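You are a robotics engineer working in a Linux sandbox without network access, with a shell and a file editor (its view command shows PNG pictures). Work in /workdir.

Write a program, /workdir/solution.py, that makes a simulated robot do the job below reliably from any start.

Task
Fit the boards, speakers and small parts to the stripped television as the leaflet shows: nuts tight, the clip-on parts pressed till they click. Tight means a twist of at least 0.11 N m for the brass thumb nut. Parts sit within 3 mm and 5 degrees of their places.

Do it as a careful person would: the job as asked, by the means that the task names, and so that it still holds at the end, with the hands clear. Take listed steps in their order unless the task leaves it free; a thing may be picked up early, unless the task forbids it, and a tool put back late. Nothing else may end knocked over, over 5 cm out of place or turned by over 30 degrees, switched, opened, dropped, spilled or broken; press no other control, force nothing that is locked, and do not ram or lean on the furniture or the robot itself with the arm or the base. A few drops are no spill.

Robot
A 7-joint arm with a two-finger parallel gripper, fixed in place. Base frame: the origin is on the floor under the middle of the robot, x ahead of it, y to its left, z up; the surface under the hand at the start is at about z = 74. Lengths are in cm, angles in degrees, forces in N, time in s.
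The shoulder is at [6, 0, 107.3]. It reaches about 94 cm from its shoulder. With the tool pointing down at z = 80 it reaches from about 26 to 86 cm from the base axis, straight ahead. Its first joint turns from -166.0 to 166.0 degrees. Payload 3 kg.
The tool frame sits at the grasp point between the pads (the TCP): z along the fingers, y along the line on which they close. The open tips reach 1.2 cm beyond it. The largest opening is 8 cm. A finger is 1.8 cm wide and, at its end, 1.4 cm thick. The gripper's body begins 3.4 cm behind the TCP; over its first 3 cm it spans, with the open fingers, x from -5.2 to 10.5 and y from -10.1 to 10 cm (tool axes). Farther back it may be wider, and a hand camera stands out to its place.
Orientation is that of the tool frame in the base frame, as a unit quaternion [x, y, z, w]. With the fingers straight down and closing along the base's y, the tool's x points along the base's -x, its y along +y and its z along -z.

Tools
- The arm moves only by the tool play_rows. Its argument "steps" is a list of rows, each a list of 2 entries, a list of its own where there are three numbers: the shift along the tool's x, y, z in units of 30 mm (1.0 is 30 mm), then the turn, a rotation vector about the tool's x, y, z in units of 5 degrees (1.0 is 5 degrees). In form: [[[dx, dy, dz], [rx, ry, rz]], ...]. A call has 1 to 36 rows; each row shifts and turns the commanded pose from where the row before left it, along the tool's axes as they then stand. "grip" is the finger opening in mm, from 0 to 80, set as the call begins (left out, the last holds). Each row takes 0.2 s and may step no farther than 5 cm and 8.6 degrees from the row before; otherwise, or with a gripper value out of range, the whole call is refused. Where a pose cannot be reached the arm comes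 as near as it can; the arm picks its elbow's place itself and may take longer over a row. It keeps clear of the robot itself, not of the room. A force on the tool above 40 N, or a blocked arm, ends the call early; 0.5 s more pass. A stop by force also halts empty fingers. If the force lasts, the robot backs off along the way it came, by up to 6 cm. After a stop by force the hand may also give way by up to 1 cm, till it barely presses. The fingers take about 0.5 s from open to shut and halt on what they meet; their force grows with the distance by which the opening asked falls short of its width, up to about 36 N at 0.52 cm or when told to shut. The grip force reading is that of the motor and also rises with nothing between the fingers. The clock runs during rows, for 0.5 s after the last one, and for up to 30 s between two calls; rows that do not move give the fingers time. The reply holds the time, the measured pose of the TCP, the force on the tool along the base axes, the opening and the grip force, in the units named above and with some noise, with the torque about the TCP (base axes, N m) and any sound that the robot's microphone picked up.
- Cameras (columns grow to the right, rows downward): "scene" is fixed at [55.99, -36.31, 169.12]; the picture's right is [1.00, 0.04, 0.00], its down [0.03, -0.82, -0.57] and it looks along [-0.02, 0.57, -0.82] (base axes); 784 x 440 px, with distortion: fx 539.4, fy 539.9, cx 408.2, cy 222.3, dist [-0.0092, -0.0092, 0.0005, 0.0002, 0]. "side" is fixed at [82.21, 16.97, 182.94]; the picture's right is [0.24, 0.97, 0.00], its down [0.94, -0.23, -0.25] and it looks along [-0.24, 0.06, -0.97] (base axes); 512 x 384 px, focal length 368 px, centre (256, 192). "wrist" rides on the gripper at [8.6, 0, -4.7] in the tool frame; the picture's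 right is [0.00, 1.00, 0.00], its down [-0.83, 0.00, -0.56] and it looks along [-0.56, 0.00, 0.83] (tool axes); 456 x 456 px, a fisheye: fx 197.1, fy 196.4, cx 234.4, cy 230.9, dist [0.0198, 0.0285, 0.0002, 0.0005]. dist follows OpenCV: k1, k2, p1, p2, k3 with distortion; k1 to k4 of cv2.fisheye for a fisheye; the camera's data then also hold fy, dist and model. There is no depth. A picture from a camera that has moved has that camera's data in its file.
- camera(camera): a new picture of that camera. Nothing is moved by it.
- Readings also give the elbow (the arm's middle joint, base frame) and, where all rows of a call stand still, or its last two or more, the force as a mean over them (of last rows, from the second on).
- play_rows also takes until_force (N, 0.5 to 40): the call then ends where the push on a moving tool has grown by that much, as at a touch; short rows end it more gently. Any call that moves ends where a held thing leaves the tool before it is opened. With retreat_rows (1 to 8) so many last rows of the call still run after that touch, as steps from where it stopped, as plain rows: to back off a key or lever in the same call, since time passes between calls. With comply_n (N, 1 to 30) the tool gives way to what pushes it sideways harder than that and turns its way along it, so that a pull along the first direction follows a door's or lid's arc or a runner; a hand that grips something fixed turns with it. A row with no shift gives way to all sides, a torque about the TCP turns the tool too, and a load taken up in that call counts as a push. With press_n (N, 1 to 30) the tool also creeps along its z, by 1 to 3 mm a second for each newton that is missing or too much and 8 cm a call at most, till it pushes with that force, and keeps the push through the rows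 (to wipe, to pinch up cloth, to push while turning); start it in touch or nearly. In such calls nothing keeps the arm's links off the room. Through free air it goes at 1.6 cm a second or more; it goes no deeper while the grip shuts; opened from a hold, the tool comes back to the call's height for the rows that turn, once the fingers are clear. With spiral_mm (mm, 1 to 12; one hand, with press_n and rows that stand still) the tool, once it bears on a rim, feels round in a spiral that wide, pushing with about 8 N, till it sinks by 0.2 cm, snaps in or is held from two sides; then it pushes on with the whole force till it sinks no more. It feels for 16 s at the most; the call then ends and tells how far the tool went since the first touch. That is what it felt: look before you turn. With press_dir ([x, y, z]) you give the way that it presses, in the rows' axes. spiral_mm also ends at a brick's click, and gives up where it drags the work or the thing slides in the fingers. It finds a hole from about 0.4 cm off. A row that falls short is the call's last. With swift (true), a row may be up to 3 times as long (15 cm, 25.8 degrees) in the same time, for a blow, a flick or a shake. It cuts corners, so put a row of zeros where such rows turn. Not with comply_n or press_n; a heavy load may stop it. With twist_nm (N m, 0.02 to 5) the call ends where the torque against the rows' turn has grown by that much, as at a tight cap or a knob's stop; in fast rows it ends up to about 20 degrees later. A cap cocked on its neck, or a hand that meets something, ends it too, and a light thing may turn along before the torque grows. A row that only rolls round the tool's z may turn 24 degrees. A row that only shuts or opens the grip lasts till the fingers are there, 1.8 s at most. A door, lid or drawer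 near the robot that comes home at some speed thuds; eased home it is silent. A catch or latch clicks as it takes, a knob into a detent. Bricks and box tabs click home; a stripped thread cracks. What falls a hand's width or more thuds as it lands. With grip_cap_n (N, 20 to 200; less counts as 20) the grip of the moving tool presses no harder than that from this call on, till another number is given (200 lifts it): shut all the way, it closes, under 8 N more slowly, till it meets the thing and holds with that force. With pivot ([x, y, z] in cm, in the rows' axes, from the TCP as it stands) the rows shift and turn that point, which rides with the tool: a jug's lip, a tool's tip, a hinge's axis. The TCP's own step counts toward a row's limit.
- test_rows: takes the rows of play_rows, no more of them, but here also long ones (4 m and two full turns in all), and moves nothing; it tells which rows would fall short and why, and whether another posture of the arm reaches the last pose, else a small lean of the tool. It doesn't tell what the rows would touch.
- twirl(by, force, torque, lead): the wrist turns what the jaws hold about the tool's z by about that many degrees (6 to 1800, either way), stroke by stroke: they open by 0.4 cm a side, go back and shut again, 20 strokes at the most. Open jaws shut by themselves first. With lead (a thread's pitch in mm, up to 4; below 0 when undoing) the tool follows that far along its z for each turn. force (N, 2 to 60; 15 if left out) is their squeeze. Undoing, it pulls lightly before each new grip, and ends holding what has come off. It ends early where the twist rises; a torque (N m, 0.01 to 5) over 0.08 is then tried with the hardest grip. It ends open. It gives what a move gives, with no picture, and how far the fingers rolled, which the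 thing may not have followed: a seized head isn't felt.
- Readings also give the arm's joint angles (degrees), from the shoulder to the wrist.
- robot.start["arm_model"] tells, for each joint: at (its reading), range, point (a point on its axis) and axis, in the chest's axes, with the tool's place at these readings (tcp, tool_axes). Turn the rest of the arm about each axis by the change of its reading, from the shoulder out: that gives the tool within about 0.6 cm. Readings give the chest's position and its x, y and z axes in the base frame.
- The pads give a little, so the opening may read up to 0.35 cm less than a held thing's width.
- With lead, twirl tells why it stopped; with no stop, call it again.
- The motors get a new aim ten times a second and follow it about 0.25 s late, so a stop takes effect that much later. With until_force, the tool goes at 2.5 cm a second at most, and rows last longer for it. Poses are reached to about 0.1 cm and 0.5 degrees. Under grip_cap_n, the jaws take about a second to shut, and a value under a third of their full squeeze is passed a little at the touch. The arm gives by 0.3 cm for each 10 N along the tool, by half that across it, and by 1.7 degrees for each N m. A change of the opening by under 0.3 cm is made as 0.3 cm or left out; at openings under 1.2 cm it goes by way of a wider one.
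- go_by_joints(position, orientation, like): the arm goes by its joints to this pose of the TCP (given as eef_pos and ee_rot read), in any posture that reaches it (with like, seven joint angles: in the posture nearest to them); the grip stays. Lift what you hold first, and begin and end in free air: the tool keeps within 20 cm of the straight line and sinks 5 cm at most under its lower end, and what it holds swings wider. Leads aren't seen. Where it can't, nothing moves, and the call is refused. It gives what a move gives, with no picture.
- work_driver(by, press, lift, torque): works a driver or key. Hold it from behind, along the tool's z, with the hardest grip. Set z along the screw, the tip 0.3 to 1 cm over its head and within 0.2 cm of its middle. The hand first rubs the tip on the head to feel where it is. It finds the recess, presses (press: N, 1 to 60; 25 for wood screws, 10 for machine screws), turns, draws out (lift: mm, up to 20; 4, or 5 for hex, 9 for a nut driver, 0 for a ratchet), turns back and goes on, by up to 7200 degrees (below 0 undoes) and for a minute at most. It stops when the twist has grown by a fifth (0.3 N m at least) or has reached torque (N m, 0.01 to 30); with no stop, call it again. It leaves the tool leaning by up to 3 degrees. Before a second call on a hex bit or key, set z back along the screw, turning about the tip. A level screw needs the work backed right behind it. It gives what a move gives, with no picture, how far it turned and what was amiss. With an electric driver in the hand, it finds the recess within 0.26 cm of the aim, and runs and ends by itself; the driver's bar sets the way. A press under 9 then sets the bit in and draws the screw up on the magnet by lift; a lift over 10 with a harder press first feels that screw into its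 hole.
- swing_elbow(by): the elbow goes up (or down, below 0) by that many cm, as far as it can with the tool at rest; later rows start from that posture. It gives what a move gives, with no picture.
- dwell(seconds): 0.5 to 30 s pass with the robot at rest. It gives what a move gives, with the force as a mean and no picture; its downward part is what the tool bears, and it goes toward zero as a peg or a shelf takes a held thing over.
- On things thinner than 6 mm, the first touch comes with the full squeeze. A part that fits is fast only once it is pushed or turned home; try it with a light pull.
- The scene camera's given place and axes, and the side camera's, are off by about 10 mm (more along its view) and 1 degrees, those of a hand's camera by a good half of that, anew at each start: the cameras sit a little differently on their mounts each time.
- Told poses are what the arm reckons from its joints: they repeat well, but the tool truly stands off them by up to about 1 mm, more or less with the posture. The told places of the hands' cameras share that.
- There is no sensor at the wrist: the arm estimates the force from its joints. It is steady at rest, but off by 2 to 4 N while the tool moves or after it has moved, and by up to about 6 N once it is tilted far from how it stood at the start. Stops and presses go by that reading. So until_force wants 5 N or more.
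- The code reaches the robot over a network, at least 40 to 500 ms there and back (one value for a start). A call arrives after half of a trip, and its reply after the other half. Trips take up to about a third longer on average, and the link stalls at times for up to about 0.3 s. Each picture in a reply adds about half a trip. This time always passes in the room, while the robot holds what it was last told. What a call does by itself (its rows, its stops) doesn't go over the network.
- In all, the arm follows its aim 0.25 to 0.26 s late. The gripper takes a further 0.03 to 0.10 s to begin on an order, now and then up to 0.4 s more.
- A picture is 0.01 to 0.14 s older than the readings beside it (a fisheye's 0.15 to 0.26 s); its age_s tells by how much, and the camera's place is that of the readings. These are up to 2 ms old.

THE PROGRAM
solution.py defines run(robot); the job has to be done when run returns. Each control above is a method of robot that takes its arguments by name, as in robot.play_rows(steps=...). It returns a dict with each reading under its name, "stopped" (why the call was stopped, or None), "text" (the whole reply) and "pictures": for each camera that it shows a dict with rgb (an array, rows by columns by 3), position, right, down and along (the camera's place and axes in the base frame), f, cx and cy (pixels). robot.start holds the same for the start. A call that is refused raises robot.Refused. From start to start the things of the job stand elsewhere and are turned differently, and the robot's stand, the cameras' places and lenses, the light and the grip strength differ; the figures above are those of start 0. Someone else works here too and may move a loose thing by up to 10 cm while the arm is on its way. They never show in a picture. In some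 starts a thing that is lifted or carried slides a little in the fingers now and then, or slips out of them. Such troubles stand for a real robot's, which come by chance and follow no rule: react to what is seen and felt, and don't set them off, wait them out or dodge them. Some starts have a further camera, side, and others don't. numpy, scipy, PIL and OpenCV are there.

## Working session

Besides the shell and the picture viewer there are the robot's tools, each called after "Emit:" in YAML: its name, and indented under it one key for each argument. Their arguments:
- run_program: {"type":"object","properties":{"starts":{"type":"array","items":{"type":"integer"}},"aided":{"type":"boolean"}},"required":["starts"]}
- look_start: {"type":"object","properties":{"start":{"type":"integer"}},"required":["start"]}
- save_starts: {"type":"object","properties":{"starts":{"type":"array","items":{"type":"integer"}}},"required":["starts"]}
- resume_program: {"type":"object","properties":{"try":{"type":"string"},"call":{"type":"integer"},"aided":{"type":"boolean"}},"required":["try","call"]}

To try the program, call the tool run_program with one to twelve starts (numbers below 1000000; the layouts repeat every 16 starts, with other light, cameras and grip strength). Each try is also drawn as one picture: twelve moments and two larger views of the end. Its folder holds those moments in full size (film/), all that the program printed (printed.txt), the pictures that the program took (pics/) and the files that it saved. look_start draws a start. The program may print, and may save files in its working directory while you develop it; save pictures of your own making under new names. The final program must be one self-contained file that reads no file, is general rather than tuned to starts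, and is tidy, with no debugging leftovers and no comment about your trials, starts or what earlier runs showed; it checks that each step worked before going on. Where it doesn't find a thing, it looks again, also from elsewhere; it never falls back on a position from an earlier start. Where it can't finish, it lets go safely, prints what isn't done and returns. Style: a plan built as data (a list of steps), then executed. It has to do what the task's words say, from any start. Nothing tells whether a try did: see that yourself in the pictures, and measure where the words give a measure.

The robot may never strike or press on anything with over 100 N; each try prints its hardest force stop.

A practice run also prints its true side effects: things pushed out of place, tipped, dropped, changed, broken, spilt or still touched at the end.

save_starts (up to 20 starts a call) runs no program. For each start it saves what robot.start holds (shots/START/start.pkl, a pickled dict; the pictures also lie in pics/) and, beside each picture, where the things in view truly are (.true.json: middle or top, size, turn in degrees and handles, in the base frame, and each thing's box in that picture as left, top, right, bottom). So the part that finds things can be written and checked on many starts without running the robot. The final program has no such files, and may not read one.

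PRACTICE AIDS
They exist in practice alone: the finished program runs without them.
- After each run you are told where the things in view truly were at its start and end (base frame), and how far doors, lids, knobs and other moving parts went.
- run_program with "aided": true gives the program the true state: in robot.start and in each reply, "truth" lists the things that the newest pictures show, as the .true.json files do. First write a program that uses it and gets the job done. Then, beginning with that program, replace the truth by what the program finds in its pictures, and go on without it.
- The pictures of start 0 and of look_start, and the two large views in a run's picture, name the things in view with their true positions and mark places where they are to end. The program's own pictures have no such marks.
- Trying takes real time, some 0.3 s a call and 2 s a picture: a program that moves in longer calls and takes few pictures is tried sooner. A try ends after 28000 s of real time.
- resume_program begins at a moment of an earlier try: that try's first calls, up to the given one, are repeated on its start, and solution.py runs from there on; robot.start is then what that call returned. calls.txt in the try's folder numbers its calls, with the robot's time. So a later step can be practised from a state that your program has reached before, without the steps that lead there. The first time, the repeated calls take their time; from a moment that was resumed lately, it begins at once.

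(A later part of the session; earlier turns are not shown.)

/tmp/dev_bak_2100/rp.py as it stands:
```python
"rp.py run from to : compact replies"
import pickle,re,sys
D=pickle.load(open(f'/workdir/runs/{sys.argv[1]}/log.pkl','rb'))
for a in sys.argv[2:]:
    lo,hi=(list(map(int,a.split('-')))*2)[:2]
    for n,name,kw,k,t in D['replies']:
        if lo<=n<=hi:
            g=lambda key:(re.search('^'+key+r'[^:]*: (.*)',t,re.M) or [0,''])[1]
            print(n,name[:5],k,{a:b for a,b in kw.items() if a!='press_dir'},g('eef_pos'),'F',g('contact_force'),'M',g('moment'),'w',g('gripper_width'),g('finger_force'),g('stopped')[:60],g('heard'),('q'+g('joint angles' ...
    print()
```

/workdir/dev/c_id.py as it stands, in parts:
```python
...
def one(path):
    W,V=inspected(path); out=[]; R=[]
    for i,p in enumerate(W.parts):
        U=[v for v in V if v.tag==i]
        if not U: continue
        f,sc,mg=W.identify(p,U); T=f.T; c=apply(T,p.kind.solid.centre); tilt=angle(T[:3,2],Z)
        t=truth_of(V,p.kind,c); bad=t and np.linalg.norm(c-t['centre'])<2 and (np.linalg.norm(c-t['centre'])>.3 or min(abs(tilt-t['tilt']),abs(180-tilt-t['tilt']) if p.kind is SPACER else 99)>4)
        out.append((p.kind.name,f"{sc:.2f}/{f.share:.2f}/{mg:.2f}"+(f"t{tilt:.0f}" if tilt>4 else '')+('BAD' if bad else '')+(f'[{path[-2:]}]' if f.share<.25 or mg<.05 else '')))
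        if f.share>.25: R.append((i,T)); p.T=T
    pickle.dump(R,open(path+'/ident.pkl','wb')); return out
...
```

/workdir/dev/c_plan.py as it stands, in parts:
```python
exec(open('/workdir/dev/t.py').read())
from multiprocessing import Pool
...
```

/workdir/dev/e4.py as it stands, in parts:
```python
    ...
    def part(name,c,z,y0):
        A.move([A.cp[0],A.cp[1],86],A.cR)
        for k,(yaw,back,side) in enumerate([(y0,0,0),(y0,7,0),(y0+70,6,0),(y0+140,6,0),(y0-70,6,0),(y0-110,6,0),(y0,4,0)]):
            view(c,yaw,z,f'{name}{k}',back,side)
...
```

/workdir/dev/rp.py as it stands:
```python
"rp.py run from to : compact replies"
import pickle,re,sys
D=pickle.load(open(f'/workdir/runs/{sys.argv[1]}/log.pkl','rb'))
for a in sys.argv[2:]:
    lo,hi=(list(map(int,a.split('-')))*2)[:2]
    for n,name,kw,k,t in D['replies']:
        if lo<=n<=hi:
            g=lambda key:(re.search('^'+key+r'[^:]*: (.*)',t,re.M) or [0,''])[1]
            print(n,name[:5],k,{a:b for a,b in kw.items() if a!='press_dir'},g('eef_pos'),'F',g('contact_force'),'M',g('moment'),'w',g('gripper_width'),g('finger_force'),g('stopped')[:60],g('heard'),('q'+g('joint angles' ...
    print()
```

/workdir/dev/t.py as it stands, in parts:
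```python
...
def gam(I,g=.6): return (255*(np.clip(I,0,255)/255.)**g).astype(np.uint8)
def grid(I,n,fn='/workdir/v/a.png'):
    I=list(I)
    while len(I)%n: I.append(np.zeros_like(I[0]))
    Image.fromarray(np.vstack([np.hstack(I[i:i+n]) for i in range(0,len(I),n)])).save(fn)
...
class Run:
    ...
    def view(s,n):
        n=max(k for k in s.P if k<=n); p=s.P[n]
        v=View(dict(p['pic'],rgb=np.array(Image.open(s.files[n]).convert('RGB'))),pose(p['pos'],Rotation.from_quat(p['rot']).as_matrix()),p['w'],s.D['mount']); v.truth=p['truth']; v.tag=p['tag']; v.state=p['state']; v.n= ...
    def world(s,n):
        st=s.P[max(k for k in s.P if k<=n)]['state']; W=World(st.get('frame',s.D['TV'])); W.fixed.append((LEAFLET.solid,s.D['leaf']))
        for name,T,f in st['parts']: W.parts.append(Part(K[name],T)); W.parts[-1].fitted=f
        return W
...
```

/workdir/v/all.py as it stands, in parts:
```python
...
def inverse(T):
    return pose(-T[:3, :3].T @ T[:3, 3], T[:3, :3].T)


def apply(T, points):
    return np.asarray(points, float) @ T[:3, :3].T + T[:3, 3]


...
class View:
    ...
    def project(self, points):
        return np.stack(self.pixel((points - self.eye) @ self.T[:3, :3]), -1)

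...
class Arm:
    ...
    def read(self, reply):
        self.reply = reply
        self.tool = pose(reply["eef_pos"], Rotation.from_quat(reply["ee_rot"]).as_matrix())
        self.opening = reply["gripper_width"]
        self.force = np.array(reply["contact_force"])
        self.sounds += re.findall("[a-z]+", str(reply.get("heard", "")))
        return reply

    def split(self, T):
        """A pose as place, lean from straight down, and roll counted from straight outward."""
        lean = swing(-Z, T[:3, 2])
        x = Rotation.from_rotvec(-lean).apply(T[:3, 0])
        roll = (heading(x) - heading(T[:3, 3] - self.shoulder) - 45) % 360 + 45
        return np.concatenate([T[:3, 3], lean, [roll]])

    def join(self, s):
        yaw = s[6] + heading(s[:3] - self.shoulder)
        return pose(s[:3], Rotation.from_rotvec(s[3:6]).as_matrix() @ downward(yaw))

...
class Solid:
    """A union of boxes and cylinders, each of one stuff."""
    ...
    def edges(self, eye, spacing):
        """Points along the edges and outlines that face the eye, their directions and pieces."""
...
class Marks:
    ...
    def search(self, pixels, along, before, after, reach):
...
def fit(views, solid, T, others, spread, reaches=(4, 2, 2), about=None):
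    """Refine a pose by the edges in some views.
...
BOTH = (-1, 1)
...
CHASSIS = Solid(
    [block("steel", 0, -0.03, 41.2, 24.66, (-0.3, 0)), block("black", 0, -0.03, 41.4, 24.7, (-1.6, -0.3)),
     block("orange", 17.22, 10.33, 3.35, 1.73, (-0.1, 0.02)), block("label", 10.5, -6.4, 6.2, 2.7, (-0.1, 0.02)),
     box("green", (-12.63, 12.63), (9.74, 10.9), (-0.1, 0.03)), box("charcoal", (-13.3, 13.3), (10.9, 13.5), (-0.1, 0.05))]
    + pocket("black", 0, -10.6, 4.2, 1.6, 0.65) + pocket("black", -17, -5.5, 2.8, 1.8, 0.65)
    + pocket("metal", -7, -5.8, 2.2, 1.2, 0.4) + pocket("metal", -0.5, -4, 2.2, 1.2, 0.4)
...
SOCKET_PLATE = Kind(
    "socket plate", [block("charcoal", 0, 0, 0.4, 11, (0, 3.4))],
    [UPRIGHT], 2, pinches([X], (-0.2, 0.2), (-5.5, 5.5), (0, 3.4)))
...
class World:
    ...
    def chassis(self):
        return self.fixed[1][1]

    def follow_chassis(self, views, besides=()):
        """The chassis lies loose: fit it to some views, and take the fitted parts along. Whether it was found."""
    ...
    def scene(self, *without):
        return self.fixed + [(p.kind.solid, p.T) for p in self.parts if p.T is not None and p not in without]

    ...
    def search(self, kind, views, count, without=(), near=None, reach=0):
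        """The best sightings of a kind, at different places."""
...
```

```bash
cd /workdir; python dev/rp.py 014_start3 430-434; python dev/rp.py 014_start5 373-377 412-415;  python dev/rp.py 017_start5 47-51; python dev/rp.py 017_start9 198-201; python dev/lg.py 017_start9 12 12 | head -20;  python dev/lg.py 017_start5 0 1 | head -24
```

```text
430 play_ 9 {'until_force': 7} [21.81, 55.35, 76.38] F [-0.2, -0.1, 2.3] M [0.06, -0.16, 0.19] w 3.74 0.0   
431 play_ 5 {'grip': 0} [21.81, 55.34, 76.38] F [-1.0, 0.1, 1.8] M [-0.01, -0.22, 0.16] w 2.57 32.9   
432 play_ 4 {} [21.86, 55.31, 78.83] F [-0.5, 0.5, 1.1] M [0.07, -0.22, -0.02] w 0.0 23.4 the held thing left the tool; the commanded pose is now the   
433 play_ 3 {'grip': 80} [21.86, 55.31, 78.82] F [-0.6, 0.4, 1.2] M [0.08, -0.23, -0.01] w 7.99 0.1   
434 play_ 2 {} [21.87, 55.26, 83.89] F [-0.1, 1.0, 0.3] M [-0.14, -0.17, -0.06] w 7.99 0.1   

373 play_ 5 {'grip': 0} [21.03, 67.65, 77.45] F [1.5, -0.4, 1.3] M [0.03, 0.05, 0.04] w 0.81 38.5   
374 play_ 4 {} [21.02, 67.63, 79.94] F [0.8, 0.5, -0.8] M [-0.11, 0.22, -0.09] w 0.81 38.5   
375 play_ 23 {} [21.44, 67.41, 80.86] F [-0.1, 0.8, -0.7] M [-0.19, 0.08, -0.06] w 0.0 30.7 the held thing left the tool; the commanded pose is now the   
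376 play_ 3 {'grip': 80} [21.43, 67.4, 80.85] F [-0.4, 0.6, -0.8] M [-0.15, 0.04, -0.03] w 8.0 0.0   
377 play_ 2 {} [21.43, 67.38, 85.87] F [0.4, 0.3, -1.1] M [-0.01, 0.12, 0.0] w 8.0 0.0   

412 play_ 9 {'until_force': 7} [29.48, 53.31, 76.14] F [0.7, 0.5, 1.4] M [-0.16, 0.13, 0.01] w 3.83 0.0   
413 play_ 5 {'grip': 0} [29.5, 53.32, 76.18] F [1.7, 0.3, 0.4] M [-0.17, 0.26, -0.04] w 2.57 38.3   
414 play_ 4 {} [29.5, 53.33, 78.65] F [1.7, 0.5, 0.5] M [-0.08, 0.14, -0.05] w 0.0 28.1 the held thing left the tool; the commanded pose is now the   
415 play_ 3 {'grip': 80} [29.51, 53.33, 78.65] F [1.9, 0.4, 0.2] M [-0.11, 0.14, -0.06] w 8.0 0.0   

47 play_ 4 {'grip': 0.0} [26.3, 34.39, 75.42] F [-0.9, -0.4, -0.2] M [-0.04, 0.22, 0.07] w 0.83 38.8   
48 play_ 4 {} [26.36, 34.36, 77.87] F [1.4, 0.3, -1.2] M [0.06, 0.19, -0.01] w 0.82 39.7   
49 play_ 20 {} [54.44, 40.46, 81.08] F [0.1, 0.1, 0.4] M [-0.1, 0.0, -0.02] w 0.0 30.6 the held thing left the tool; the commanded pose is now the   
50 play_ 8 {'swift': True, 'grip': 80} [53.97, 44.02, 82.09] F [1.5, 0.0, 0.5] M [0.07, 0.09, 0.01] w 8.0 0.0   

198 play_ 4 {'grip': 0.0} [23.87, 71.21, 78.41] F [-0.2, -0.9, -2.2] M [-0.09, -0.02, 0.04] w 2.76 44.0   
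199 play_ 4 {} [23.89, 71.14, 80.84] F [0.3, -1.1, -2.8] M [-0.15, 0.18, 0.01] w 2.76 44.7   
200 play_ 36 {} [38.89, 50.19, 82.48] F [-0.2, -1.0, -2.2] M [0.02, 0.14, -0.11] w 0.0 33.9 the held thing left the tool; the commanded pose is now the   
201 play_ 7 {'swift': True, 'grip': 80} [38.1, 50.66, 88.3] F [0.2, -0.6, -1.5] M [-0.2, 0.14, 0.04] w 8.0 0.0   

# 017_start9
186 398 == 12 supply board 526
192 410 identify supply board 1.07/0.50/0.28 t8/8 e[0 -.2 -.1]
194 416 pick axY o3.9 G[0 0 2.9] sl0 tilt8 c0.64 share .52 moved [.03 -.01 .04]
198 422 shut 2.76 for 2.66 [-.03 .02 .02 -.4 .4 -.] 44.0
200 430 trouble the arm did not get where it was sent (stop 31: the held thing left the tool; the commanded pose is now the measured one) .0
206 440 identify supply board 1.11/0.44/0.33 t12/12 e[0 -.1 .]
208 444 pick axY o3.9 G[0 0 2.9] sl0 tilt12 c0.32 share .45 moved [.11 -.01 .06]
212 450 shut 2.72 for 2.66 [-.01 .05 -.14 .3 -.5 -.2] 43.9
215 455 hover held .43 [.05 .09 -.01 -.6 .4 -.2] wide .42 [.05 -.01 .4] t1/1 e[.1 -.2 -.]
215 455 tv .52 [.04 0 -.06] [.07 .09 -.]
218 458 over [-.04 -.04 1.09] .73
219 461 down [.01 0 .19] F[0 0 -1.] w2.72 stop 11
220 464 press 10 [.02 .02 .16] F[-2. -3. 8.] w2.72
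221 466 press 15 [.03 .03 .15] F[-3. -5. 14.] w2.72
222 469 press 20 [0 -.01 .05] F[-5. -8. 21.] w2.72 {'heard': 'snap'}
223 470 rest [0 0 .05] F[-5. -8. 20.] w2.72
224 472 open [1. -1.5 -1.5] ['snap']
229 480 tv .52 [-.09 .06 -.08] [-.04 .11 .2]
229 480 check .37 [.09 .02 -.01 0 .2 -.2] t0/0 e[0 -.2 -.1] ['snap']
# 017_start5
35 61 == 0 nylon spacer 127
41 99 identify nylon spacer 1.08/0.56/0.38 t1/0 e[.1 -.1 .1]
43 106 pick axY o2.4 G[-.7 0 1.4] sl0 tilt1 c0.24 share .58 moved [-.02 0 -.01]
47 112 shut .83 for 1.2 [.12 .12 .04 .2 .3 -.2] 38.8
49 117 trouble the arm did not get where it was sent (stop 12: the held thing left the tool; the commanded pose is now the measured one) .0
55 129 identify nylon spacer .00/0.00/0.00 t99/90 e[3.3 .6 -2.]
65 151 identify nylon spacer .63/0.37/0.32 t90/90 e[0 -.1 -.]
67 157 pick axY o1.7 G[1.1 0 1.1] sl49 tilt41 c2.00 share .25 moved [0 .06 .]
71 163 shut 1.01 for 1.2 [-.01 -.01 -.07 0 0 .2] 39.0
74 174 set down -.03 [1.2 1.1 3.4]
75 176 open [2.1 .7 2.] []
82 188 identify nylon spacer 1.35/0.60/0.53 t0/180 e[.1 -.1 .]
84 195 pick axY o2.4 G[-.4 0 1.4] sl0 tilt0 c0.06 share .55 moved [.01 -.02 -.01]
88 202 shut 1.04 for 1.2 [.04 .02 .01 0 -.2 -.3] 38.9
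91 207 hover held .15 [.01 .01 .02 0 .6 -.] wide .43 [-.13 -.12 .7] t1/179 e[0 0 -.3]
91 207 tv .39 [-.07 -.07 -.09] [0 -.1 .]
94 211 over [0 -.01 2.28] 1.9
95 216 down [-.02 -.01 -.06] F[0 0 1.] w1.05 stop 22
96 217 rest [-.02 0 -.06] F[0 0 1.] w1.05
97 219 open [-.1 0 1.] []
102 227 tv .39 [.05 0 .02] [.03 -.06 .]
102 227 check .33 [.04 .02 .06 0 .8 -.] t1/180 e[0 -.1 .1] []
102 227 == 1 nylon spacer 306
```

```bash
cd /workdir; python dev/lg.py '014_start*' 5 8 'down|twirl|spiral|check|hover|pick|press|FAIL' | grep -v "==" | cut -c1-190 | sed 's/ share.*//' | head -90; grep -n "def screw" -A22 runs/014_start1/solution.py | cut -c1-170
```

```text
# 014_start1
154 320 pick axY o2.8 G[0 0 1.6] sl0 tilt1 c0.18
165 343 pick axY o2.8 G[0 0 1.6] sl0 tilt1 c0.02
171 354 hover held .44 [-.01 .03 0 -.1 .1 .] tv .48 [.01 .02 .01] t0/1 e[0 0 .]
173 358 down [0 .1 .48] F[-3. 1. -.] w1.4 stop 6
174 426 twirl [-.02 .09 .62] t: 426.0 fingers rolled: 1210.0 strokes: 8
175 493 twirl [-.01 .16 .75] t: 493.0 fingers rolled: 1080.0 strokes: 7
176 512 twirl [.02 .18 .76] t: 512.3 fingers rolled: 12.0 strokes: 2 stopped: TORQUE
182 522 check .17 [-.23 .03 .8] [.82 1.5] t1/0 e[.1 0 .9]
190 538 pick axY o2.8 G[.1 0 1.8] sl0 tilt1 c0.11
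196 550 hover held .41 [-.01 0 -.03 .1 -.1 -.] tv .57 [-.1 .15 .03] t0/1 e[0 -.1 .1]
198 553 down [.01 -.03 .41] F[-2. -1. .] w1.4 stop 7
199 612 twirl [-.04 -.03 .35] t: 611.6 fingers rolled: 1040.0 strokes: 7
200 678 twirl [-.02 -.03 .32] t: 678.5 fingers rolled: 1080.0 strokes: 7
201 725 twirl [-.1 -.07 .35] t: 725.0 fingers rolled: 379.0 strokes: 5 stopped: TORQUE
207 734 check .43 [-.15 -.16 .03] [.22 .58] t1/0 e[0 0 .1]
215 751 pick axY o2.8 G[-.4 0 1.6] sl0 tilt1 c0.87
221 761 hover held .41 [0 .02 -.03 .1 .8 -.] tv .62 [-.16 .14 .02] t1/1 e[0 0 .]
223 767 down [-.03 .02 .37] F[-2. 0 .] w1.5 stop 17
224 826 twirl [.43 -.01 .31] t: 826.5 fingers rolled: 1040.0 strokes: 7
225 894 twirl [.44 .02 .23] t: 894.5 fingers rolled: 1080.0 strokes: 7
226 926 twirl [.44 -.02 .23] t: 925.5 fingers rolled: 101.0 strokes: 4 stopped: TORQUE
232 935 check .21 [-.14 .2 .37] [.41 4.75] t5/0 e[.3 -.1 .5]
240 950 pick axY o2.8 G[0 0 1.8] sl0 tilt0 c0.07
246 961 hover held .38 [-.04 .02 -.07 -.1 -.1 -.] tv .60 [-.23 .13 .03] t0/0 e[0 -.1 .1]
248 966 down [.03 -.02 .41] F[-1. -1. -1.] w1.5 stop 15
249 1035 twirl [.14 .02 .42] t: 1034.7 fingers rolled: 1230.0 strokes: 8
250 1116 twirl [.04 -.04 .31] t: 1115.9 fingers rolled: 968.0 strokes: 9 stopped: TORQUE
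256 1126 check .36 [-.19 -.26 .02] [.3 2.5] t3/0 e[0 .1 .1]
# 014_start3
166 341 pick axY o2.8 G[0 0 1.5] sl0 tilt0 c-.00
172 352 hover held .39 [-.03 .06 -.06 0 .7 .] tv .46 [.02 .02 -.] t1/0 e[-.1 0 .]
174 355 down [0 -.05 .42] F[0 -1. 2.] w1.49 stop 7
175 419 twirl [.01 -.03 .31] t: 419.1 fingers rolled: 1030.0 strokes: 7
176 482 twirl [0 .01 .28] t: 482.3 fingers rolled: 900.0 strokes: 6
177 523 twirl [-.01 -.03 .3] t: 523.0 fingers rolled: 274.0 strokes: 4 stopped: TORQUE
183 532 check .21 [.04 .02 .25] [.26 3.44] t3/0 e[0 .1 .3]
191 548 pick axY o2.8 G[0 0 1.8] sl0 tilt1 c0.02
197 560 hover held .42 [-.05 .06 -.1 -.1 -.9 -.] tv .60 [-.04 -.03 .01] t1/1 e[-.1 .1 -.]
199 563 down [0 -.1 .41] F[1. 0 3.] w1.42 stop 7
200 622 twirl [.06 -.02 .1] t: 622.0 fingers rolled: 1040.0 strokes: 7
201 681 twirl [.04 -.12 .01] t: 680.9 fingers rolled: 900.0 strokes: 6
202 710 twirl [.04 -.17 -.02] t: 710.1 fingers rolled: .0 strokes: 0 stopped: the grip shut on nothing
208 719 check .05 [.1 -.25 .01] [.3 2.33] t2/0 e[.5 1.7 -.]
216 738 pick axY o2.8 G[0 0 1.6] sl0 tilt1 c0.06
222 748 hover held .36 [-.03 .07 -.04 -.1 1.1 .] tv .18 [.05 -.19 -.13] t1/0 e[-.1 0 .]
224 754 down [.04 .04 .15] F[-1. 2. 2.] w1.42 stop 18
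225 781 twirl [-.37 -.65 .38] t: 781.4 fingers rolled: 119.0 strokes: 3 stopped: the grip shut on nothing
231 791 check .11 [.41 -.69 .15] [.83 1.69] t2/90 e[.5 -2.3 1.5]
239 810 pick axY o2.8 G[0 0 1.8] sl0 tilt1 c0.01
245 819 hover held .33 [-.02 .07 -.06 -.2 0 -.] tv .18 [0 .01 -.21] t0/1 e[-.1 .1 .]
247 822 down [-.02 -.04 .77] F[-1. 0 1.] w1.51 stop 4
248 862 twirl [-2.52 .5 .95] t: 862.4 fingers rolled: 150.0 strokes: 2 stopped: the grip shut on nothing
254 871 check .11 [-2.14 -1.35 .61] [2.61 2.95] t3/0 e[.6 3.6 .1]
# 014_start5
171 381 pick axY o2.8 G[0 0 1.5] sl0 tilt0 c-.00
177 392 hover held .14 [.01 .01 .03 0 -.1 -.] tv .40 [-.05 -.12 -.04] t0/1 e[0 0 -.4]
179 396 down [-.03 -.04 .31] F[1. 0 2.] w1.43 stop 8
180 456 twirl [-.05 -.08 -.23] t: 455.8 fingers rolled: 299.0 strokes: 3 stopped: the grip shut on nothing
186 466 check .08 [.01 -.34 -.27] [.45 1.41] t1/0 e[-2.9 1.3 -.6]
194 483 pick axY o2.8 G[.5 0 1.8] sl0 tilt1 c0.06
200 494 hover held .40 [-.03 -.02 -.04 .1 .1 -.1] tv .07 [.01 .02 -.04] t0/1 e[0 0 .]
202 499 down [-.02 .04 .13] F[1. 0 3.] w1.5 stop 11
203 553 twirl [-.08 -.79 1.11] t: 553.2 fingers rolled: 420.0 strokes: 5 stopped: the grip shut on nothing
209 563 check .12 [.58 -.68 1.08] [1.38 3.84] t4/0 e[-.7 -.7 1.]
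217 581 pick axY o2.8 G[0 0 1.5] sl0 tilt0 c-.01
223 591 hover held .38 [-.04 .06 -.03 0 .1 .] tv .07 [.05 -.05 .03] t0/2 e[0 -.1 .]
225 598 down [.01 0 -.45] F[2. 0 1.] w1.51
226 663 twirl [.46 .05 -.37] t: 662.8 fingers rolled: 1130.0 strokes: 7
227 710 twirl [.46 -.02 -.08] t: 710.2 fingers rolled: 491.0 strokes: 4 stopped: the grip shut on nothing
233 720 check .08 [.29 .46 .03] [.55 2.38] t2/4 e[-.2 .3 1.3]
241 740 pick axY o2.8 G[-.3 0 1.8] sl0 tilt1 c0.21
247 751 hover held .14 [0 0 -.04 .1 .3 .] tv .11 [-.03 .01 .04] t1/0 e[-.1 -.1 .4]
249 756 down [-.02 .03 -.26] F[1. 0 1.] w1.38
250 851 twirl [-1.66 .56 -1.57] t: 851.1 fingers rolled: 690.0 strokes: 5 stopped: the grip shut on nothing
256 862 check .06 [-1.55 -.77 -1.4] [2.22 .61] t1/0 e[-3. -1.8 -.]
```

```bash
cd /workdir; python dev/lg.py '017_start[135]' 5 8 'down|twirl|spiral|check|hover|FAIL|start|first|shut |slow' | grep -v "==" | cut -c1-150 | sed 's/ wide.*\] t/ t/; s/ q7.* Mz/ Mz/' | grep -v " for " | head -100
```

```text
# 017_start1
223 436 hover held .39 [-.02 .07 -.03 0 .6 .] t1/1 e[-.1 0 -.]
227 440 down [-.01 -.04 .4] F[-2. 1. 1.] w1.5 stop 5
228 440 start [.05 -.08 1.94] Mz .1 F[-2. 1. 1.] w1.5 stop 5 (78.9, 83.0)
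230 444 first [.07 -.06 1.92] Mz .18 F[-6. 2. 6.] w1.5 (78.8, -53.0)
272 520 shut [.01 -.02 2.] Mz .01 F[-2. -1. -1.] w0.0 (78.8, 110.0)
274 527 slow0.1 [.01 .04 2.03] Mz -.05 F[0 -2. 1.] w0.0 (78.8, 110.0)
276 534 slow0.15 [-.05 -.03 1.98] Mz .07 F[-3. 0 -.] w0.0 (78.8, 110.0)
278 539 slow0.2 [0 -.05 1.97] Mz .04 F[-1. -3. -1.] w0.0 (78.8, 110.0)
281 543 twirl [0 -.06 1.97] Mz .03 F[-1. -3. -.] w0.0 the jaws are shut, and hold nothing {'fingers rolled': .0, 'strokes': 0} (78.8, 
287 553 check .08 [.04 -.04 .11 -3.8 -.4 .] t4/0 e[-3.9 0 -.2] []
302 582 hover held .41 [-.01 .03 -.01 0 .1 -.] t0/1 e[-.1 0 -.]
306 588 down [.05 -.04 .54] F[-2. -2. -.] w1.4 stop 9
307 588 start [-.02 -.07 2.32] Mz .11 F[-2. -2. -.] w1.4 stop 9 (79.0, -18.0)
309 591 first [.04 -.12 2.28] Mz .08 F[-5. -3. 8.] w1.4 (79.0, -128.0)
345 657 shut [-.02 -.11 2.02] Mz -.09 F[-2. -1. 1.] w0.0 (77.1, -178.0)
347 659 slow0.1 [-.02 -.14 2.03] Mz -.02 F[-1. -2. -.] w0.0 stop 5 TW (77.1, -178.0)
349 664 slow0.15 [.01 -.11 2.] Mz .07 F[-1. -3. -1.] w0.0 (77.1, -178.0)
351 668 slow0.2 [0 -.15 2.07] Mz .09 F[-1. -1. -1.] w0.0 (77.1, -178.0)
358 680 check .09 [-.11 -.03 -.03 -2.3 5. -4.2] t6/90 e[1.6 2.8 1.4] []
383 733 hover held .41 [0 .03 .02 -.1 .9 .] t1/0 e[-.1 0 .]
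387 738 down [-.04 .04 .4] F[-4. -3. 1.] w1.5 stop 5
388 738 start [-.05 0 2.03] Mz .2 F[-4. -3. 1.] w1.5 stop 5 (78.9, 38.0)
390 740 first [.1 .08 2.01] Mz .13 F[-2. -1. 6.] w1.5 (78.8, -93.0)
456 858 shut [-.01 .01 2.] Mz -.04 F[-2. -2. .] w1.45 (78.4, -19.0)
458 859 slow0.1 [-.02 .01 2.] Mz -.15 F[-2. 0 -2.] w1.45 stop 3 TW (78.4, -18.0)
460 862 slow0.15 [-.02 .02 2.01] Mz -.01 F[-3. -2. 1.] w1.38 stop 9 TW (78.4, -18.0)
462 863 slow0.2 [-.02 .03 2.01] Mz .02 F[-2. -2. -.] w1.38 stop 3 TW (78.4, -18.0)
469 874 check .41 [.03 .01 -.03 -.6 -1.3 -2.4] t1/0 e[0 0 .1] []
484 904 hover held .41 [-.01 .05 -.01 0 .6 -.] t0/1 e[-.1 0 .1]
488 908 down [.01 .03 .42] F[-1. -1. .] w1.5 stop 5
489 908 start [-.48 -.02 2.19] Mz .21 F[-1. -1. .] w1.5 stop 5 (78.9, -133.0)
491 911 first [-.05 .11 2.18] Mz .11 F[10 0 5.] w1.5 (78.8, 88.0)
551 1014 shut [-.01 -.01 2.] Mz .02 F[-1. 0 -.] w1.45 (78.4, -151.0)
553 1015 slow0.1 [-.03 -.01 2.] Mz .02 F[-1. -2. 1.] w1.45 stop 3 TW (78.4, -151.0)
555 1020 slow0.15 [-.02 -.01 2.] Mz -.04 F[-2. -2. .] w1.38 stop 14 TW (78.4, -157.0)
557 1021 slow0.2 [-.02 -.01 2.] Mz .11 F[-1. -2. 1.] w1.38 stop 3 TW (78.4, -159.0)
564 1034 check .44 [-.01 -.02 -.01 -1. -.4 -2.2] t1/0 e[-.1 0 .1] []
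# 017_start3
194 369 hover held .41 [-.01 .12 -.01 -.2 -.2 -.] t1/1 e[-.1 .1 -.]
198 374 down [0 -.04 .4] F[1. 0 1.] w1.46 stop 6
199 374 start [.04 -.17 1.99] Mz .13 F[1. 0 1.] w1.46 stop 6 (78.9, -122.0)
201 376 first [.09 -.07 1.96] Mz .13 F[-1. -3. 6.] w1.42 (78.8, 150.0)
243 457 shut [-.02 .04 1.96] Mz .15 F[3. 0 1.] w1.49 (78.6, 110.0)
245 462 slow0.1 [-.02 .04 1.96] Mz .13 F[1. 1. 1.] w1.49 (78.6, 81.0)
247 467 slow0.15 [-.01 .03 1.95] Mz -.02 F[0 0 2.] w1.49 (78.5, 51.0)
249 472 slow0.2 [-.02 .02 1.94] Mz .13 F[0 1. 1.] w1.49 (78.5, 21.0)
252 479 twirl [-.03 .1 1.95] Mz -.07 F[0 0 1.] w2.52 {'fingers rolled': 30.0, 'strokes': 1} (78.5, -9.0)
258 488 check .41 [.01 -.03 .11 -.3 .2 -.2] t0/0 e[-.1 .1 .1] []
273 519 hover held .43 [-.02 .05 -.03 .1 .4 -.] t1/1 e[-.1 .1 .]
277 523 down [0 -.02 .39] F[0 0 1.] w1.42 stop 5
278 523 start [-.1 -.07 2.23] Mz .14 F[0 0 1.] w1.42 stop 5 (78.9, -25.0)
280 525 first [0 .09 2.22] Mz .14 F[1. 3. 5.] w1.42 (78.9, -94.0)
340 638 shut [.01 .05 2.] Mz .1 F[-3. -1. 1.] w1.39 (78.4, -55.0)
342 639 slow0.1 [.02 .06 2.] Mz -.23 F[-1. 0 .] w1.39 stop 2 TW (78.4, -55.0)
344 640 slow0.15 [.02 .06 2.] Mz .05 F[-1. 0 .] w1.39 stop 3 TW (78.4, -55.0)
346 644 slow0.2 [.02 .06 2.] Mz .01 F[-1. 0 1.] w1.39 stop 9 TW (78.4, -63.0)
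353 655 check .36 [.02 0 .02 -.4 -1.1 -.2] t1/0 e[-.2 0 .1] []
368 689 hover held .39 [-.01 .04 -.03 0 .3 .] t0/1 e[-.1 .1 .]
372 693 down [-.02 -.07 .43] F[0 1. 2.] w1.51 stop 4
373 693 start [-.03 -.11 1.97] Mz .02 F[0 1. 2.] w1.51 stop 4 (78.9, .0)
375 695 first [.02 -.02 1.95] Mz .1 F[-1. 3. 6.] w1.51 (78.9, -60.0)
441 812 shut [-.01 .01 2.02] Mz .11 F[0 2. 1.] w1.46 (78.4, -51.0)
443 813 slow0.1 [-.01 .01 2.02] Mz -.06 F[-1. 1. .] w1.46 stop 2 TW (78.4, -51.0)
445 814 slow0.15 [-.01 .01 2.02] Mz -.03 F[0 1. .] w1.46 stop 2 TW (78.4, -51.0)
447 815 slow0.2 [-.01 .01 2.02] Mz .04 F[0 0 1.] w1.46 stop 2 TW (78.4, -52.0)
454 826 check .41 [.01 -.01 -.01 .2 0 -.2] t0/0 e[-.1 .1 .1] []
469 859 hover held .45 [.01 .06 .02 -.1 -.5 -.] t1/1 e[-.2 .1 .]
473 864 down [-.02 -.07 .4] F[0 0 1.] w1.42 stop 5
474 864 start [.13 -.13 2.34] Mz .27 F[0 0 1.] w1.42 stop 5 (78.9, -155.0)
476 867 first [.16 -.14 2.29] Mz .14 F[-2. -3. 6.] w1.42 (78.8, 16.0)
524 935 shut [.03 .02 1.97] Mz .12 F[-2. 1. .] w1.49 (78.6, 143.0)
526 938 slow0.1 [.03 .02 1.97] Mz .19 F[-1. 0 2.] w1.49 stop 8 TW (78.6, 133.0)
528 942 slow0.15 [.03 .02 1.97] Mz .06 F[0 1. 2.] w1.46 (78.6, 103.0)
530 949 slow0.2 [.03 .02 1.96] Mz .03 F[0 1. .] w1.46 (78.6, 72.0)
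537 961 check .40 [-.02 .01 .19 .6 .9 -.2] t1/0 e[-.1 .1 .1] []
# 017_start5
```

```bash
cd /workdir; cat > /tmp/a.py <<'EOF'
import glob,re,collections
C=collections.defaultdict(list); H=collections.defaultdict(list); TVs=collections.defaultdict(list)
for d in sorted(glob.glob('/workdir/runs/017*')):
    for l in open(d+'/dev.txt'):
        m=re.search(r'== \d+ (\D+)',l)
        if m: k=m[1].strip()
        m=re.search(r'check ([\d.]+) \[([^\]]*)\]',l)
        if m:
            v=[float(a) for a in m[2].split()]; C[k].append(f"{float(m[1])*100:.0f}/{(v[0]**2+v[1]**2)**.5*100:.0f},{v[2]*100:.0f}/{(v[3]**2+v[4]**2)**.5:.0f},{v[5]:.0f}")
        m=re.search(r'hover held ([\d.]+)',l)
        if m: H[k].append(int(float(m[1])*100))
        m=re.search(r' tv ([\d.]+)',l)
        if m: TVs[k].append(int(float(m[1])*100))
for k in C: print(k,'check',' '.join(C[k][:12]),'| held',sorted(H[k])[:8],'| tv min',sorted(TVs[k])[:3])
EOF
python /tmp/a.py
```

```text
nylon spacer check 30/7,-2/1,0 42/3,-1/0,0 45/7,-2/1,0 42/5,-1/0,0 39/4,-5/0,0 42/7,-3/1,0 35/3,2/0,-0 34/5,3/1,0 42/2,5/0,-0 39/5,3/1,0 33/4,6/1,-0 35/10,6/1,-0 | held [7, 8, 11, 15, 28, 32, 34, 36] | tv min [39, 39, 44]
main board check 58/3,-3/0,-0 57/7,-2/0,-0 | held [32, 51] | tv min [56, 57, 57]
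thumb nut check 8/6,11/4,0 9/11,-3/6,-4 41/3,-3/1,-2 44/2,-1/1,-2 41/3,11/0,-0 36/2,2/1,-0 41/1,-1/0,-0 40/2,19/1,-0 | held [39, 39, 41, 41, 41, 41, 43, 45] | tv min [6, 17, 28]
heat sink check 62/3,6/0,0 61/6,5/1,0 | held [41, 46] | tv min [51, 55, 55]
socket plate check 69/5,2/1,-0 69/8,-9/1,-0 | held [9, 79, 85] | tv min [45, 47, 53]
mains inlet check 37/3,-4/1,2 31/12,9/2,1 44/1,-2/0,-0 | held [40, 52, 53] | tv min [48, 50, 54]
supply board check 38/6,5/0,-0 37/9,-1/0,-0 | held [43, 44] | tv min [51, 52, 52]
tin shield check 47/0,-2/1,-0 46/7,6/1,-0 46/3,0/1,0 | held [43, 47, 47] | tv min [50, 50, 51]
speaker check 63/9,-8/0,0 60/1,-11/1,-0 59/5,0/0,0 62/1,-1/0,-0 65/3,-8/0,-0 62/1,-3/1,0 | held [54, 56, 60, 61, 62, 63] | tv min [47, 47, 49]
key block check 64/2,-0/0,-1 62/1,10/1,-1 59/1,2/0,-0 | held [51, 52, 52] | tv min [43, 45, 45]
cable saddle check 42/6,-2/1,1 38/8,-17/3,1 42/4,-12/2,-0 | held [28, 42, 51] | tv min [46, 48, 49]
```

```bash
cd /workdir; python dev/lg.py 017_start9 9 9 | cut -c1-170; cat > /tmp/a.py <<'EOF'
exec(open('/workdir/dev/t.py').read())
import re
ims=[]
for name in ('017_start9','017_start12'):
    R=Run(name); txt=open(R.path+'/dev.txt').read(); seg=txt[txt.index('== 9'):]; n=int(re.search(r'(\d+) +\d+ hover',seg)[1])
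    v=R.view(n); W=R.world(n); T=v.tool@v.state['in_hand']; ims.append(gam(v.rgb)); 
    im=gam(v.rgb).copy(); pts=SOCKET_PLATE.solid.edges(apply(inverse(T),v.eye),.15)[0]
    for p in v.project(apply(T,pts)).round().astype(int): im[np.clip(p[1],0,455),np.clip(p[0],0,455)]=(255,0,255)
    ims.append(im)
grid([cv2.resize(i[100:456,130:340],None,fx=1.8,fy=1.8,interpolation=cv2.INTER_CUBIC) for i in ims],4)
EOF
python /tmp/a.py
```

```text
# 017_start9
97 204 == 9 socket plate 253
103 219 identify socket plate 1.25/0.60/1.25 t1
105 225 pick axX o1.6 G[0 -.2 2.5] sl0 tilt1 c-.16 share .66 moved [.02 -.01 .01]
109 231 shut .36 for .4 [-.01 .02 -.04 -.3 .3 -.1] 43.7
112 237 hover held .09 [-.01 -.06 -.03 -.2 -.2 .6] wide .80 [-.03 -.14 -1.6] t1
112 237 tv .53 [.01 -.02 .06] [.07 .01 -.1]
115 240 over [.03 .03 2.03] 1.73
116 242 down [.04 .04 1.68] F[1. -1. .] w0.36 stop 7
117 248 spiral [.13 .14 .94] F[0 -1. -2.] w0.36 stop 10 SANK {went [.07, .07, -.69], }
118 251 press 10 [.16 .16 .93] F[-6. -4. 11.] w0.36
119 253 press 15 [.19 .18 .92] F[-6. -4. 13.] w0.36
120 256 press 20 [.22 .2 .91] F[-7. -5. 22.] w0.36
121 259 press 25 [.26 .22 .9] F[-8. -4. 26.] w0.36
122 261 press 30 [.29 .24 .9] F[-9. -5. 29.] w0.36
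123 262 rest [.3 .25 .89] F[-9. -6. 30.] w0.36
124 264 open [.4 .4 -1.8] []
132 275 thumb 12 [.02 .01 .1] F[-1. -2. 13.] w0.0
133 278 thumb 20 [.04 .01 .08] F[-4. -3. 22.] w0.0
134 281 thumb 28 [.07 -.01 .07] F[-6. -5. 28.] w0.0
135 281 FAIL Traceback (most recent call last):
File "solution.py", line 1724, in run
try: S.carry_out(step)
~~~~~~~~~~~^^^^^^
File "solution.py", line 1625, in carry_out
self.seat(step, way)
~~~~~~~~~^^^^^^^^^^^
File "solution.py", line 1584, in seat
self.thumb(part)
~~~~~~~~~~^^^^^^
File "solution.py", line 1595, in thumb
arm.press(force)
~~~~~~~~~^^^^^^^
File "solution.py", line 279, in press
return self.play([STILL] * 10, press_n=force, press_dir=(-self.tool[2, :3]).tolist(), **options)
~~~~~~~~~^^^^^^^^^^^^^^^^^^^^^^^^^^^^^^^^^^^^^^^^^^^^^^^^^^^^^^^^^^^^^^^^^^^^^^^^^^^^^^^^
File "solution.py", line 264, in play
if self.read(self.robot.play_rows(steps=rows[at:at + 36], **options))["stopped"]:
~~~~~~~~~~~~~~~~~~~~^^^^^^^^^^^^^^^^^^^^^^^^^^^^^^^^^^^
File "solution.py", line 1662, in call
t=time.time(); s.n+=1; d=f(**kw); a=s.times.setdefault(name,[0,0]); a[0]+=1; a[1]+=time.time()-t
~^^^^^^
~~~~~~~~~~~~^^
Refused: 34 is not a number from 1 to 30
```

View /workdir/v/a.png

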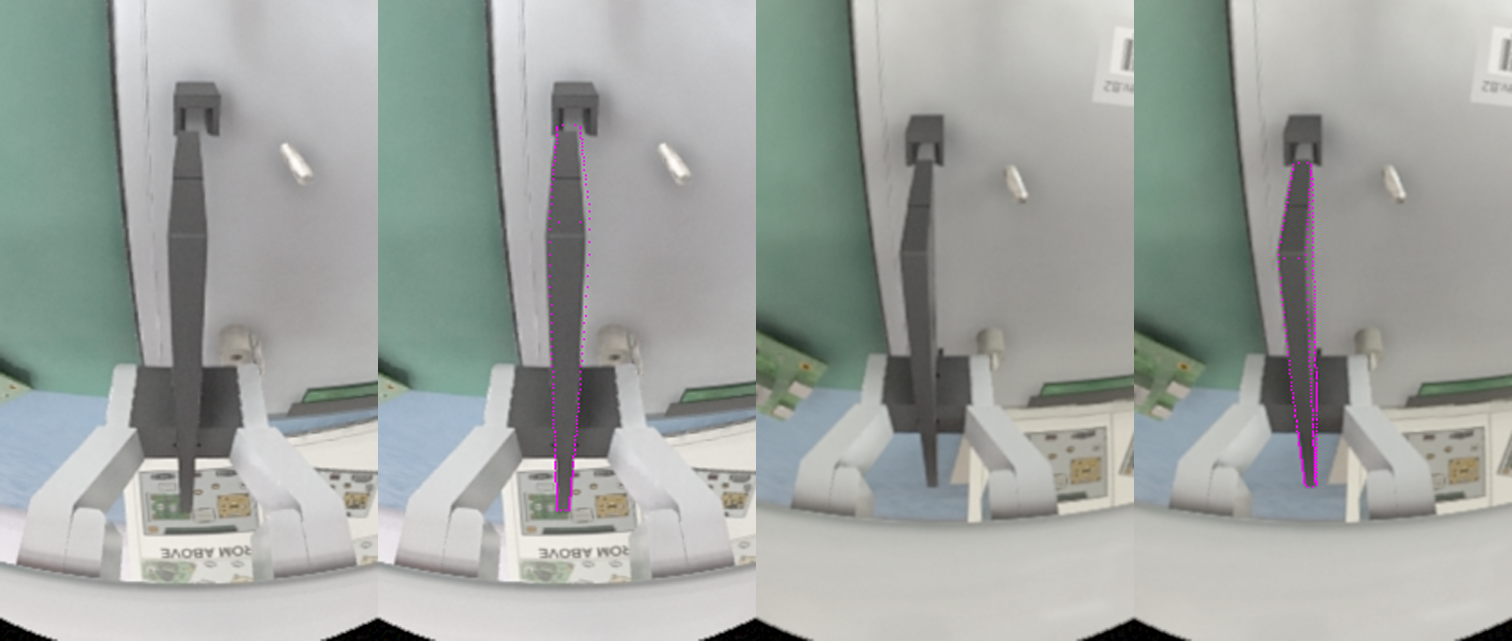

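```bash
cd /workdir; cat > /tmp/a.py <<'EOF'
exec(open('/workdir/dev/t.py').read())
import re
def six(D): return np.r_[D[:3,3].round(2),Rotation.from_matrix(D[:3,:3]).as_rotvec(degrees=True).round(1)]
for name in ('017_start9','017_start12'):
    R=Run(name); txt=open(R.path+'/dev.txt').read(); seg=txt[txt.index('== 9'):]; n=int(re.search(r'(\d+) +\d+ hover',seg)[1])
    v=R.view(n); W=R.world(n); part=W.parts[v.state['held']]; T=v.tool@v.state['in_hand']; sc=W.scene(part)
    for reaches,spread in (((10,5,2,2),[.15,.05,.4,.5,8,.5]),((5,3,2),[.02,.08,.2,.7,3,.7]),((5,3,2),[.2,.08,.2,.7,3,.7])):
        f=fit([v],SOCKET_PLATE.solid,T,sc,np.array(spread),reaches,about=v.tool); print(name,f'{f.share:.2f}',six(inverse(v.tool)@f.T@inverse(v.state['in_hand'])))
    part.T=f.T; W.follow_chassis([v]); print(' tool x in TV',W.chassis[:3,:3].T@v.tool[:3,0],'world err in TV',W.chassis[:3,:3].T@(.13,.14,0))
    for s in BOTH:
        slot=Solid([p for p in CHASSIS.pieces if p[0]=='black' and abs(p[1][:,0].mean()-18.6)<1 and s*(p[1][:,1].mean()-1.4)>3])
        rest=Solid([p for p in CHASSIS.pieces[:2]])
        g=fit([v],slot,W.chassis,[(rest,W.chassis),(SOCKET_PLATE.solid,f.T)],np.array([.2,.2,.01,.01,.01,.01]),(4,2,2))
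        print('  slot',s,f'{g.share:.2f} {g.sought}',six(inverse(W.chassis)@g.T)[:3])
    V=[R.view(m) for m in sorted(R.P)[:13]]; V=[u for u in V if u.eye[2]<95]
    for s in BOTH:
        slot=Solid([p for p in CHASSIS.pieces if p[0]=='black' and abs(p[1][:,0].mean()-18.6)<1 and s*(p[1][:,1].mean()-1.4)>3])
        g=fit(V,slot,R.D['TV'],[(rest,R.D['TV'])],np.array([.2,.2,.01,.01,.01,.01]),(4,2,2)); print('  calib views',s,f'{g.share:.2f} {g.sought}',six(inverse(R.D['TV'])@g.T)[:3])
EOF
python /tmp/a.py; python dev/lg.py '01[47]_start*' 0 19 'spiral' | grep -B1 spiral | grep -v "^--" | sed 's/F\[.*stop [0-9]*//; s/^[0-9]* [0-9]* //' | paste - - | cut -c1-130
```

```text
017_start9 0.80 [-0.12 -0.02 -0.18  0.2  -1.5  -0.2 ]
017_start9 0.83 [-0.08 -0.   -0.06  0.1  -0.4  -0.4 ]
017_start9 0.85 [-0.11 -0.   -0.06  0.1  -0.2  -0.4 ]
 tool x in TV [-0.001 -1.    -0.006] world err in TV [-0.008  0.191  0.   ]
  slot -1 0.56 74 [-0.01  0.01  0.  ]
  slot 1 0.23 13 [-0.01 -0.   -0.  ]
  calib views -1 0.65 106 [-0.01  0.09  0.  ]
  calib views 1 0.60 90 [-0.    0.15  0.  ]
017_start12 0.79 [ 0.02 -0.01  0.01  0.2  -0.8  -0.1 ]
017_start12 0.79 [ 0.   -0.01  0.02  0.1  -0.8  -0.1 ]
017_start12 0.78 [ 0.02 -0.01  0.01  0.1  -0.8  -0.1 ]
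 tool x in TV [ 0.004 -1.     0.004] world err in TV [-0.008  0.191 -0.   ]
  slot -1 0.66 86 [ 0.   -0.02  0.  ]
  slot 1 0.31 15 [-0.02  0.02  0.  ]
  calib views -1 0.65 103 [ 0.02 -0.12 -0.  ]
  calib views 1 0.62 96 [ 0.02 -0.08 -0.  ]
== 11 mains inlet 373	spiral [.1 -.03 .19]  SANK {went [.07, .04, .05], }
== 13 timing board 608	spiral [.05 .09 -.]  SANK {went [.01, .06, -.03], }
== 3 nylon spacer 328	spiral [-.04 .03 .03]  SANK {went [-.07, -.02, -1.86], }
== 10 heat sink 1949	spiral [.02 -.08 .39]  SANK {went [-.04, -.07, -.04], }
== 1 nylon spacer 306	spiral [-.21 .1 .14]  SANK {went [-.16, .1, -1.86], }
== 14 tin shield 711	spiral [.05 .03 .14]  SANK {went [.01, -.01, -.32], }
== 17 cable saddle 963	spiral [-.18 -.1 .17]  SANK {went [-.09, -.08, -.25], }
== 1 nylon spacer 197	spiral [0 -.48 1.53]  SANK {went [.0, -.51, -.62], }
== 9 socket plate 253	spiral [.13 .14 .94]  SANK {went [.07, .07, -.69], }
== 11 mains inlet 382	spiral [.05 -.03 .12]  SANK {went [.06, -.05, .04], }
== 18 cable saddle 1083	spiral [-.04 -.09 .13]  SANK {went [.0, -.08, .03], }
== 19 key block 1358	spiral [.02 -.05 .06]  SANK {went [-.03, .0, -.09], 'heard': 'snap', }
```

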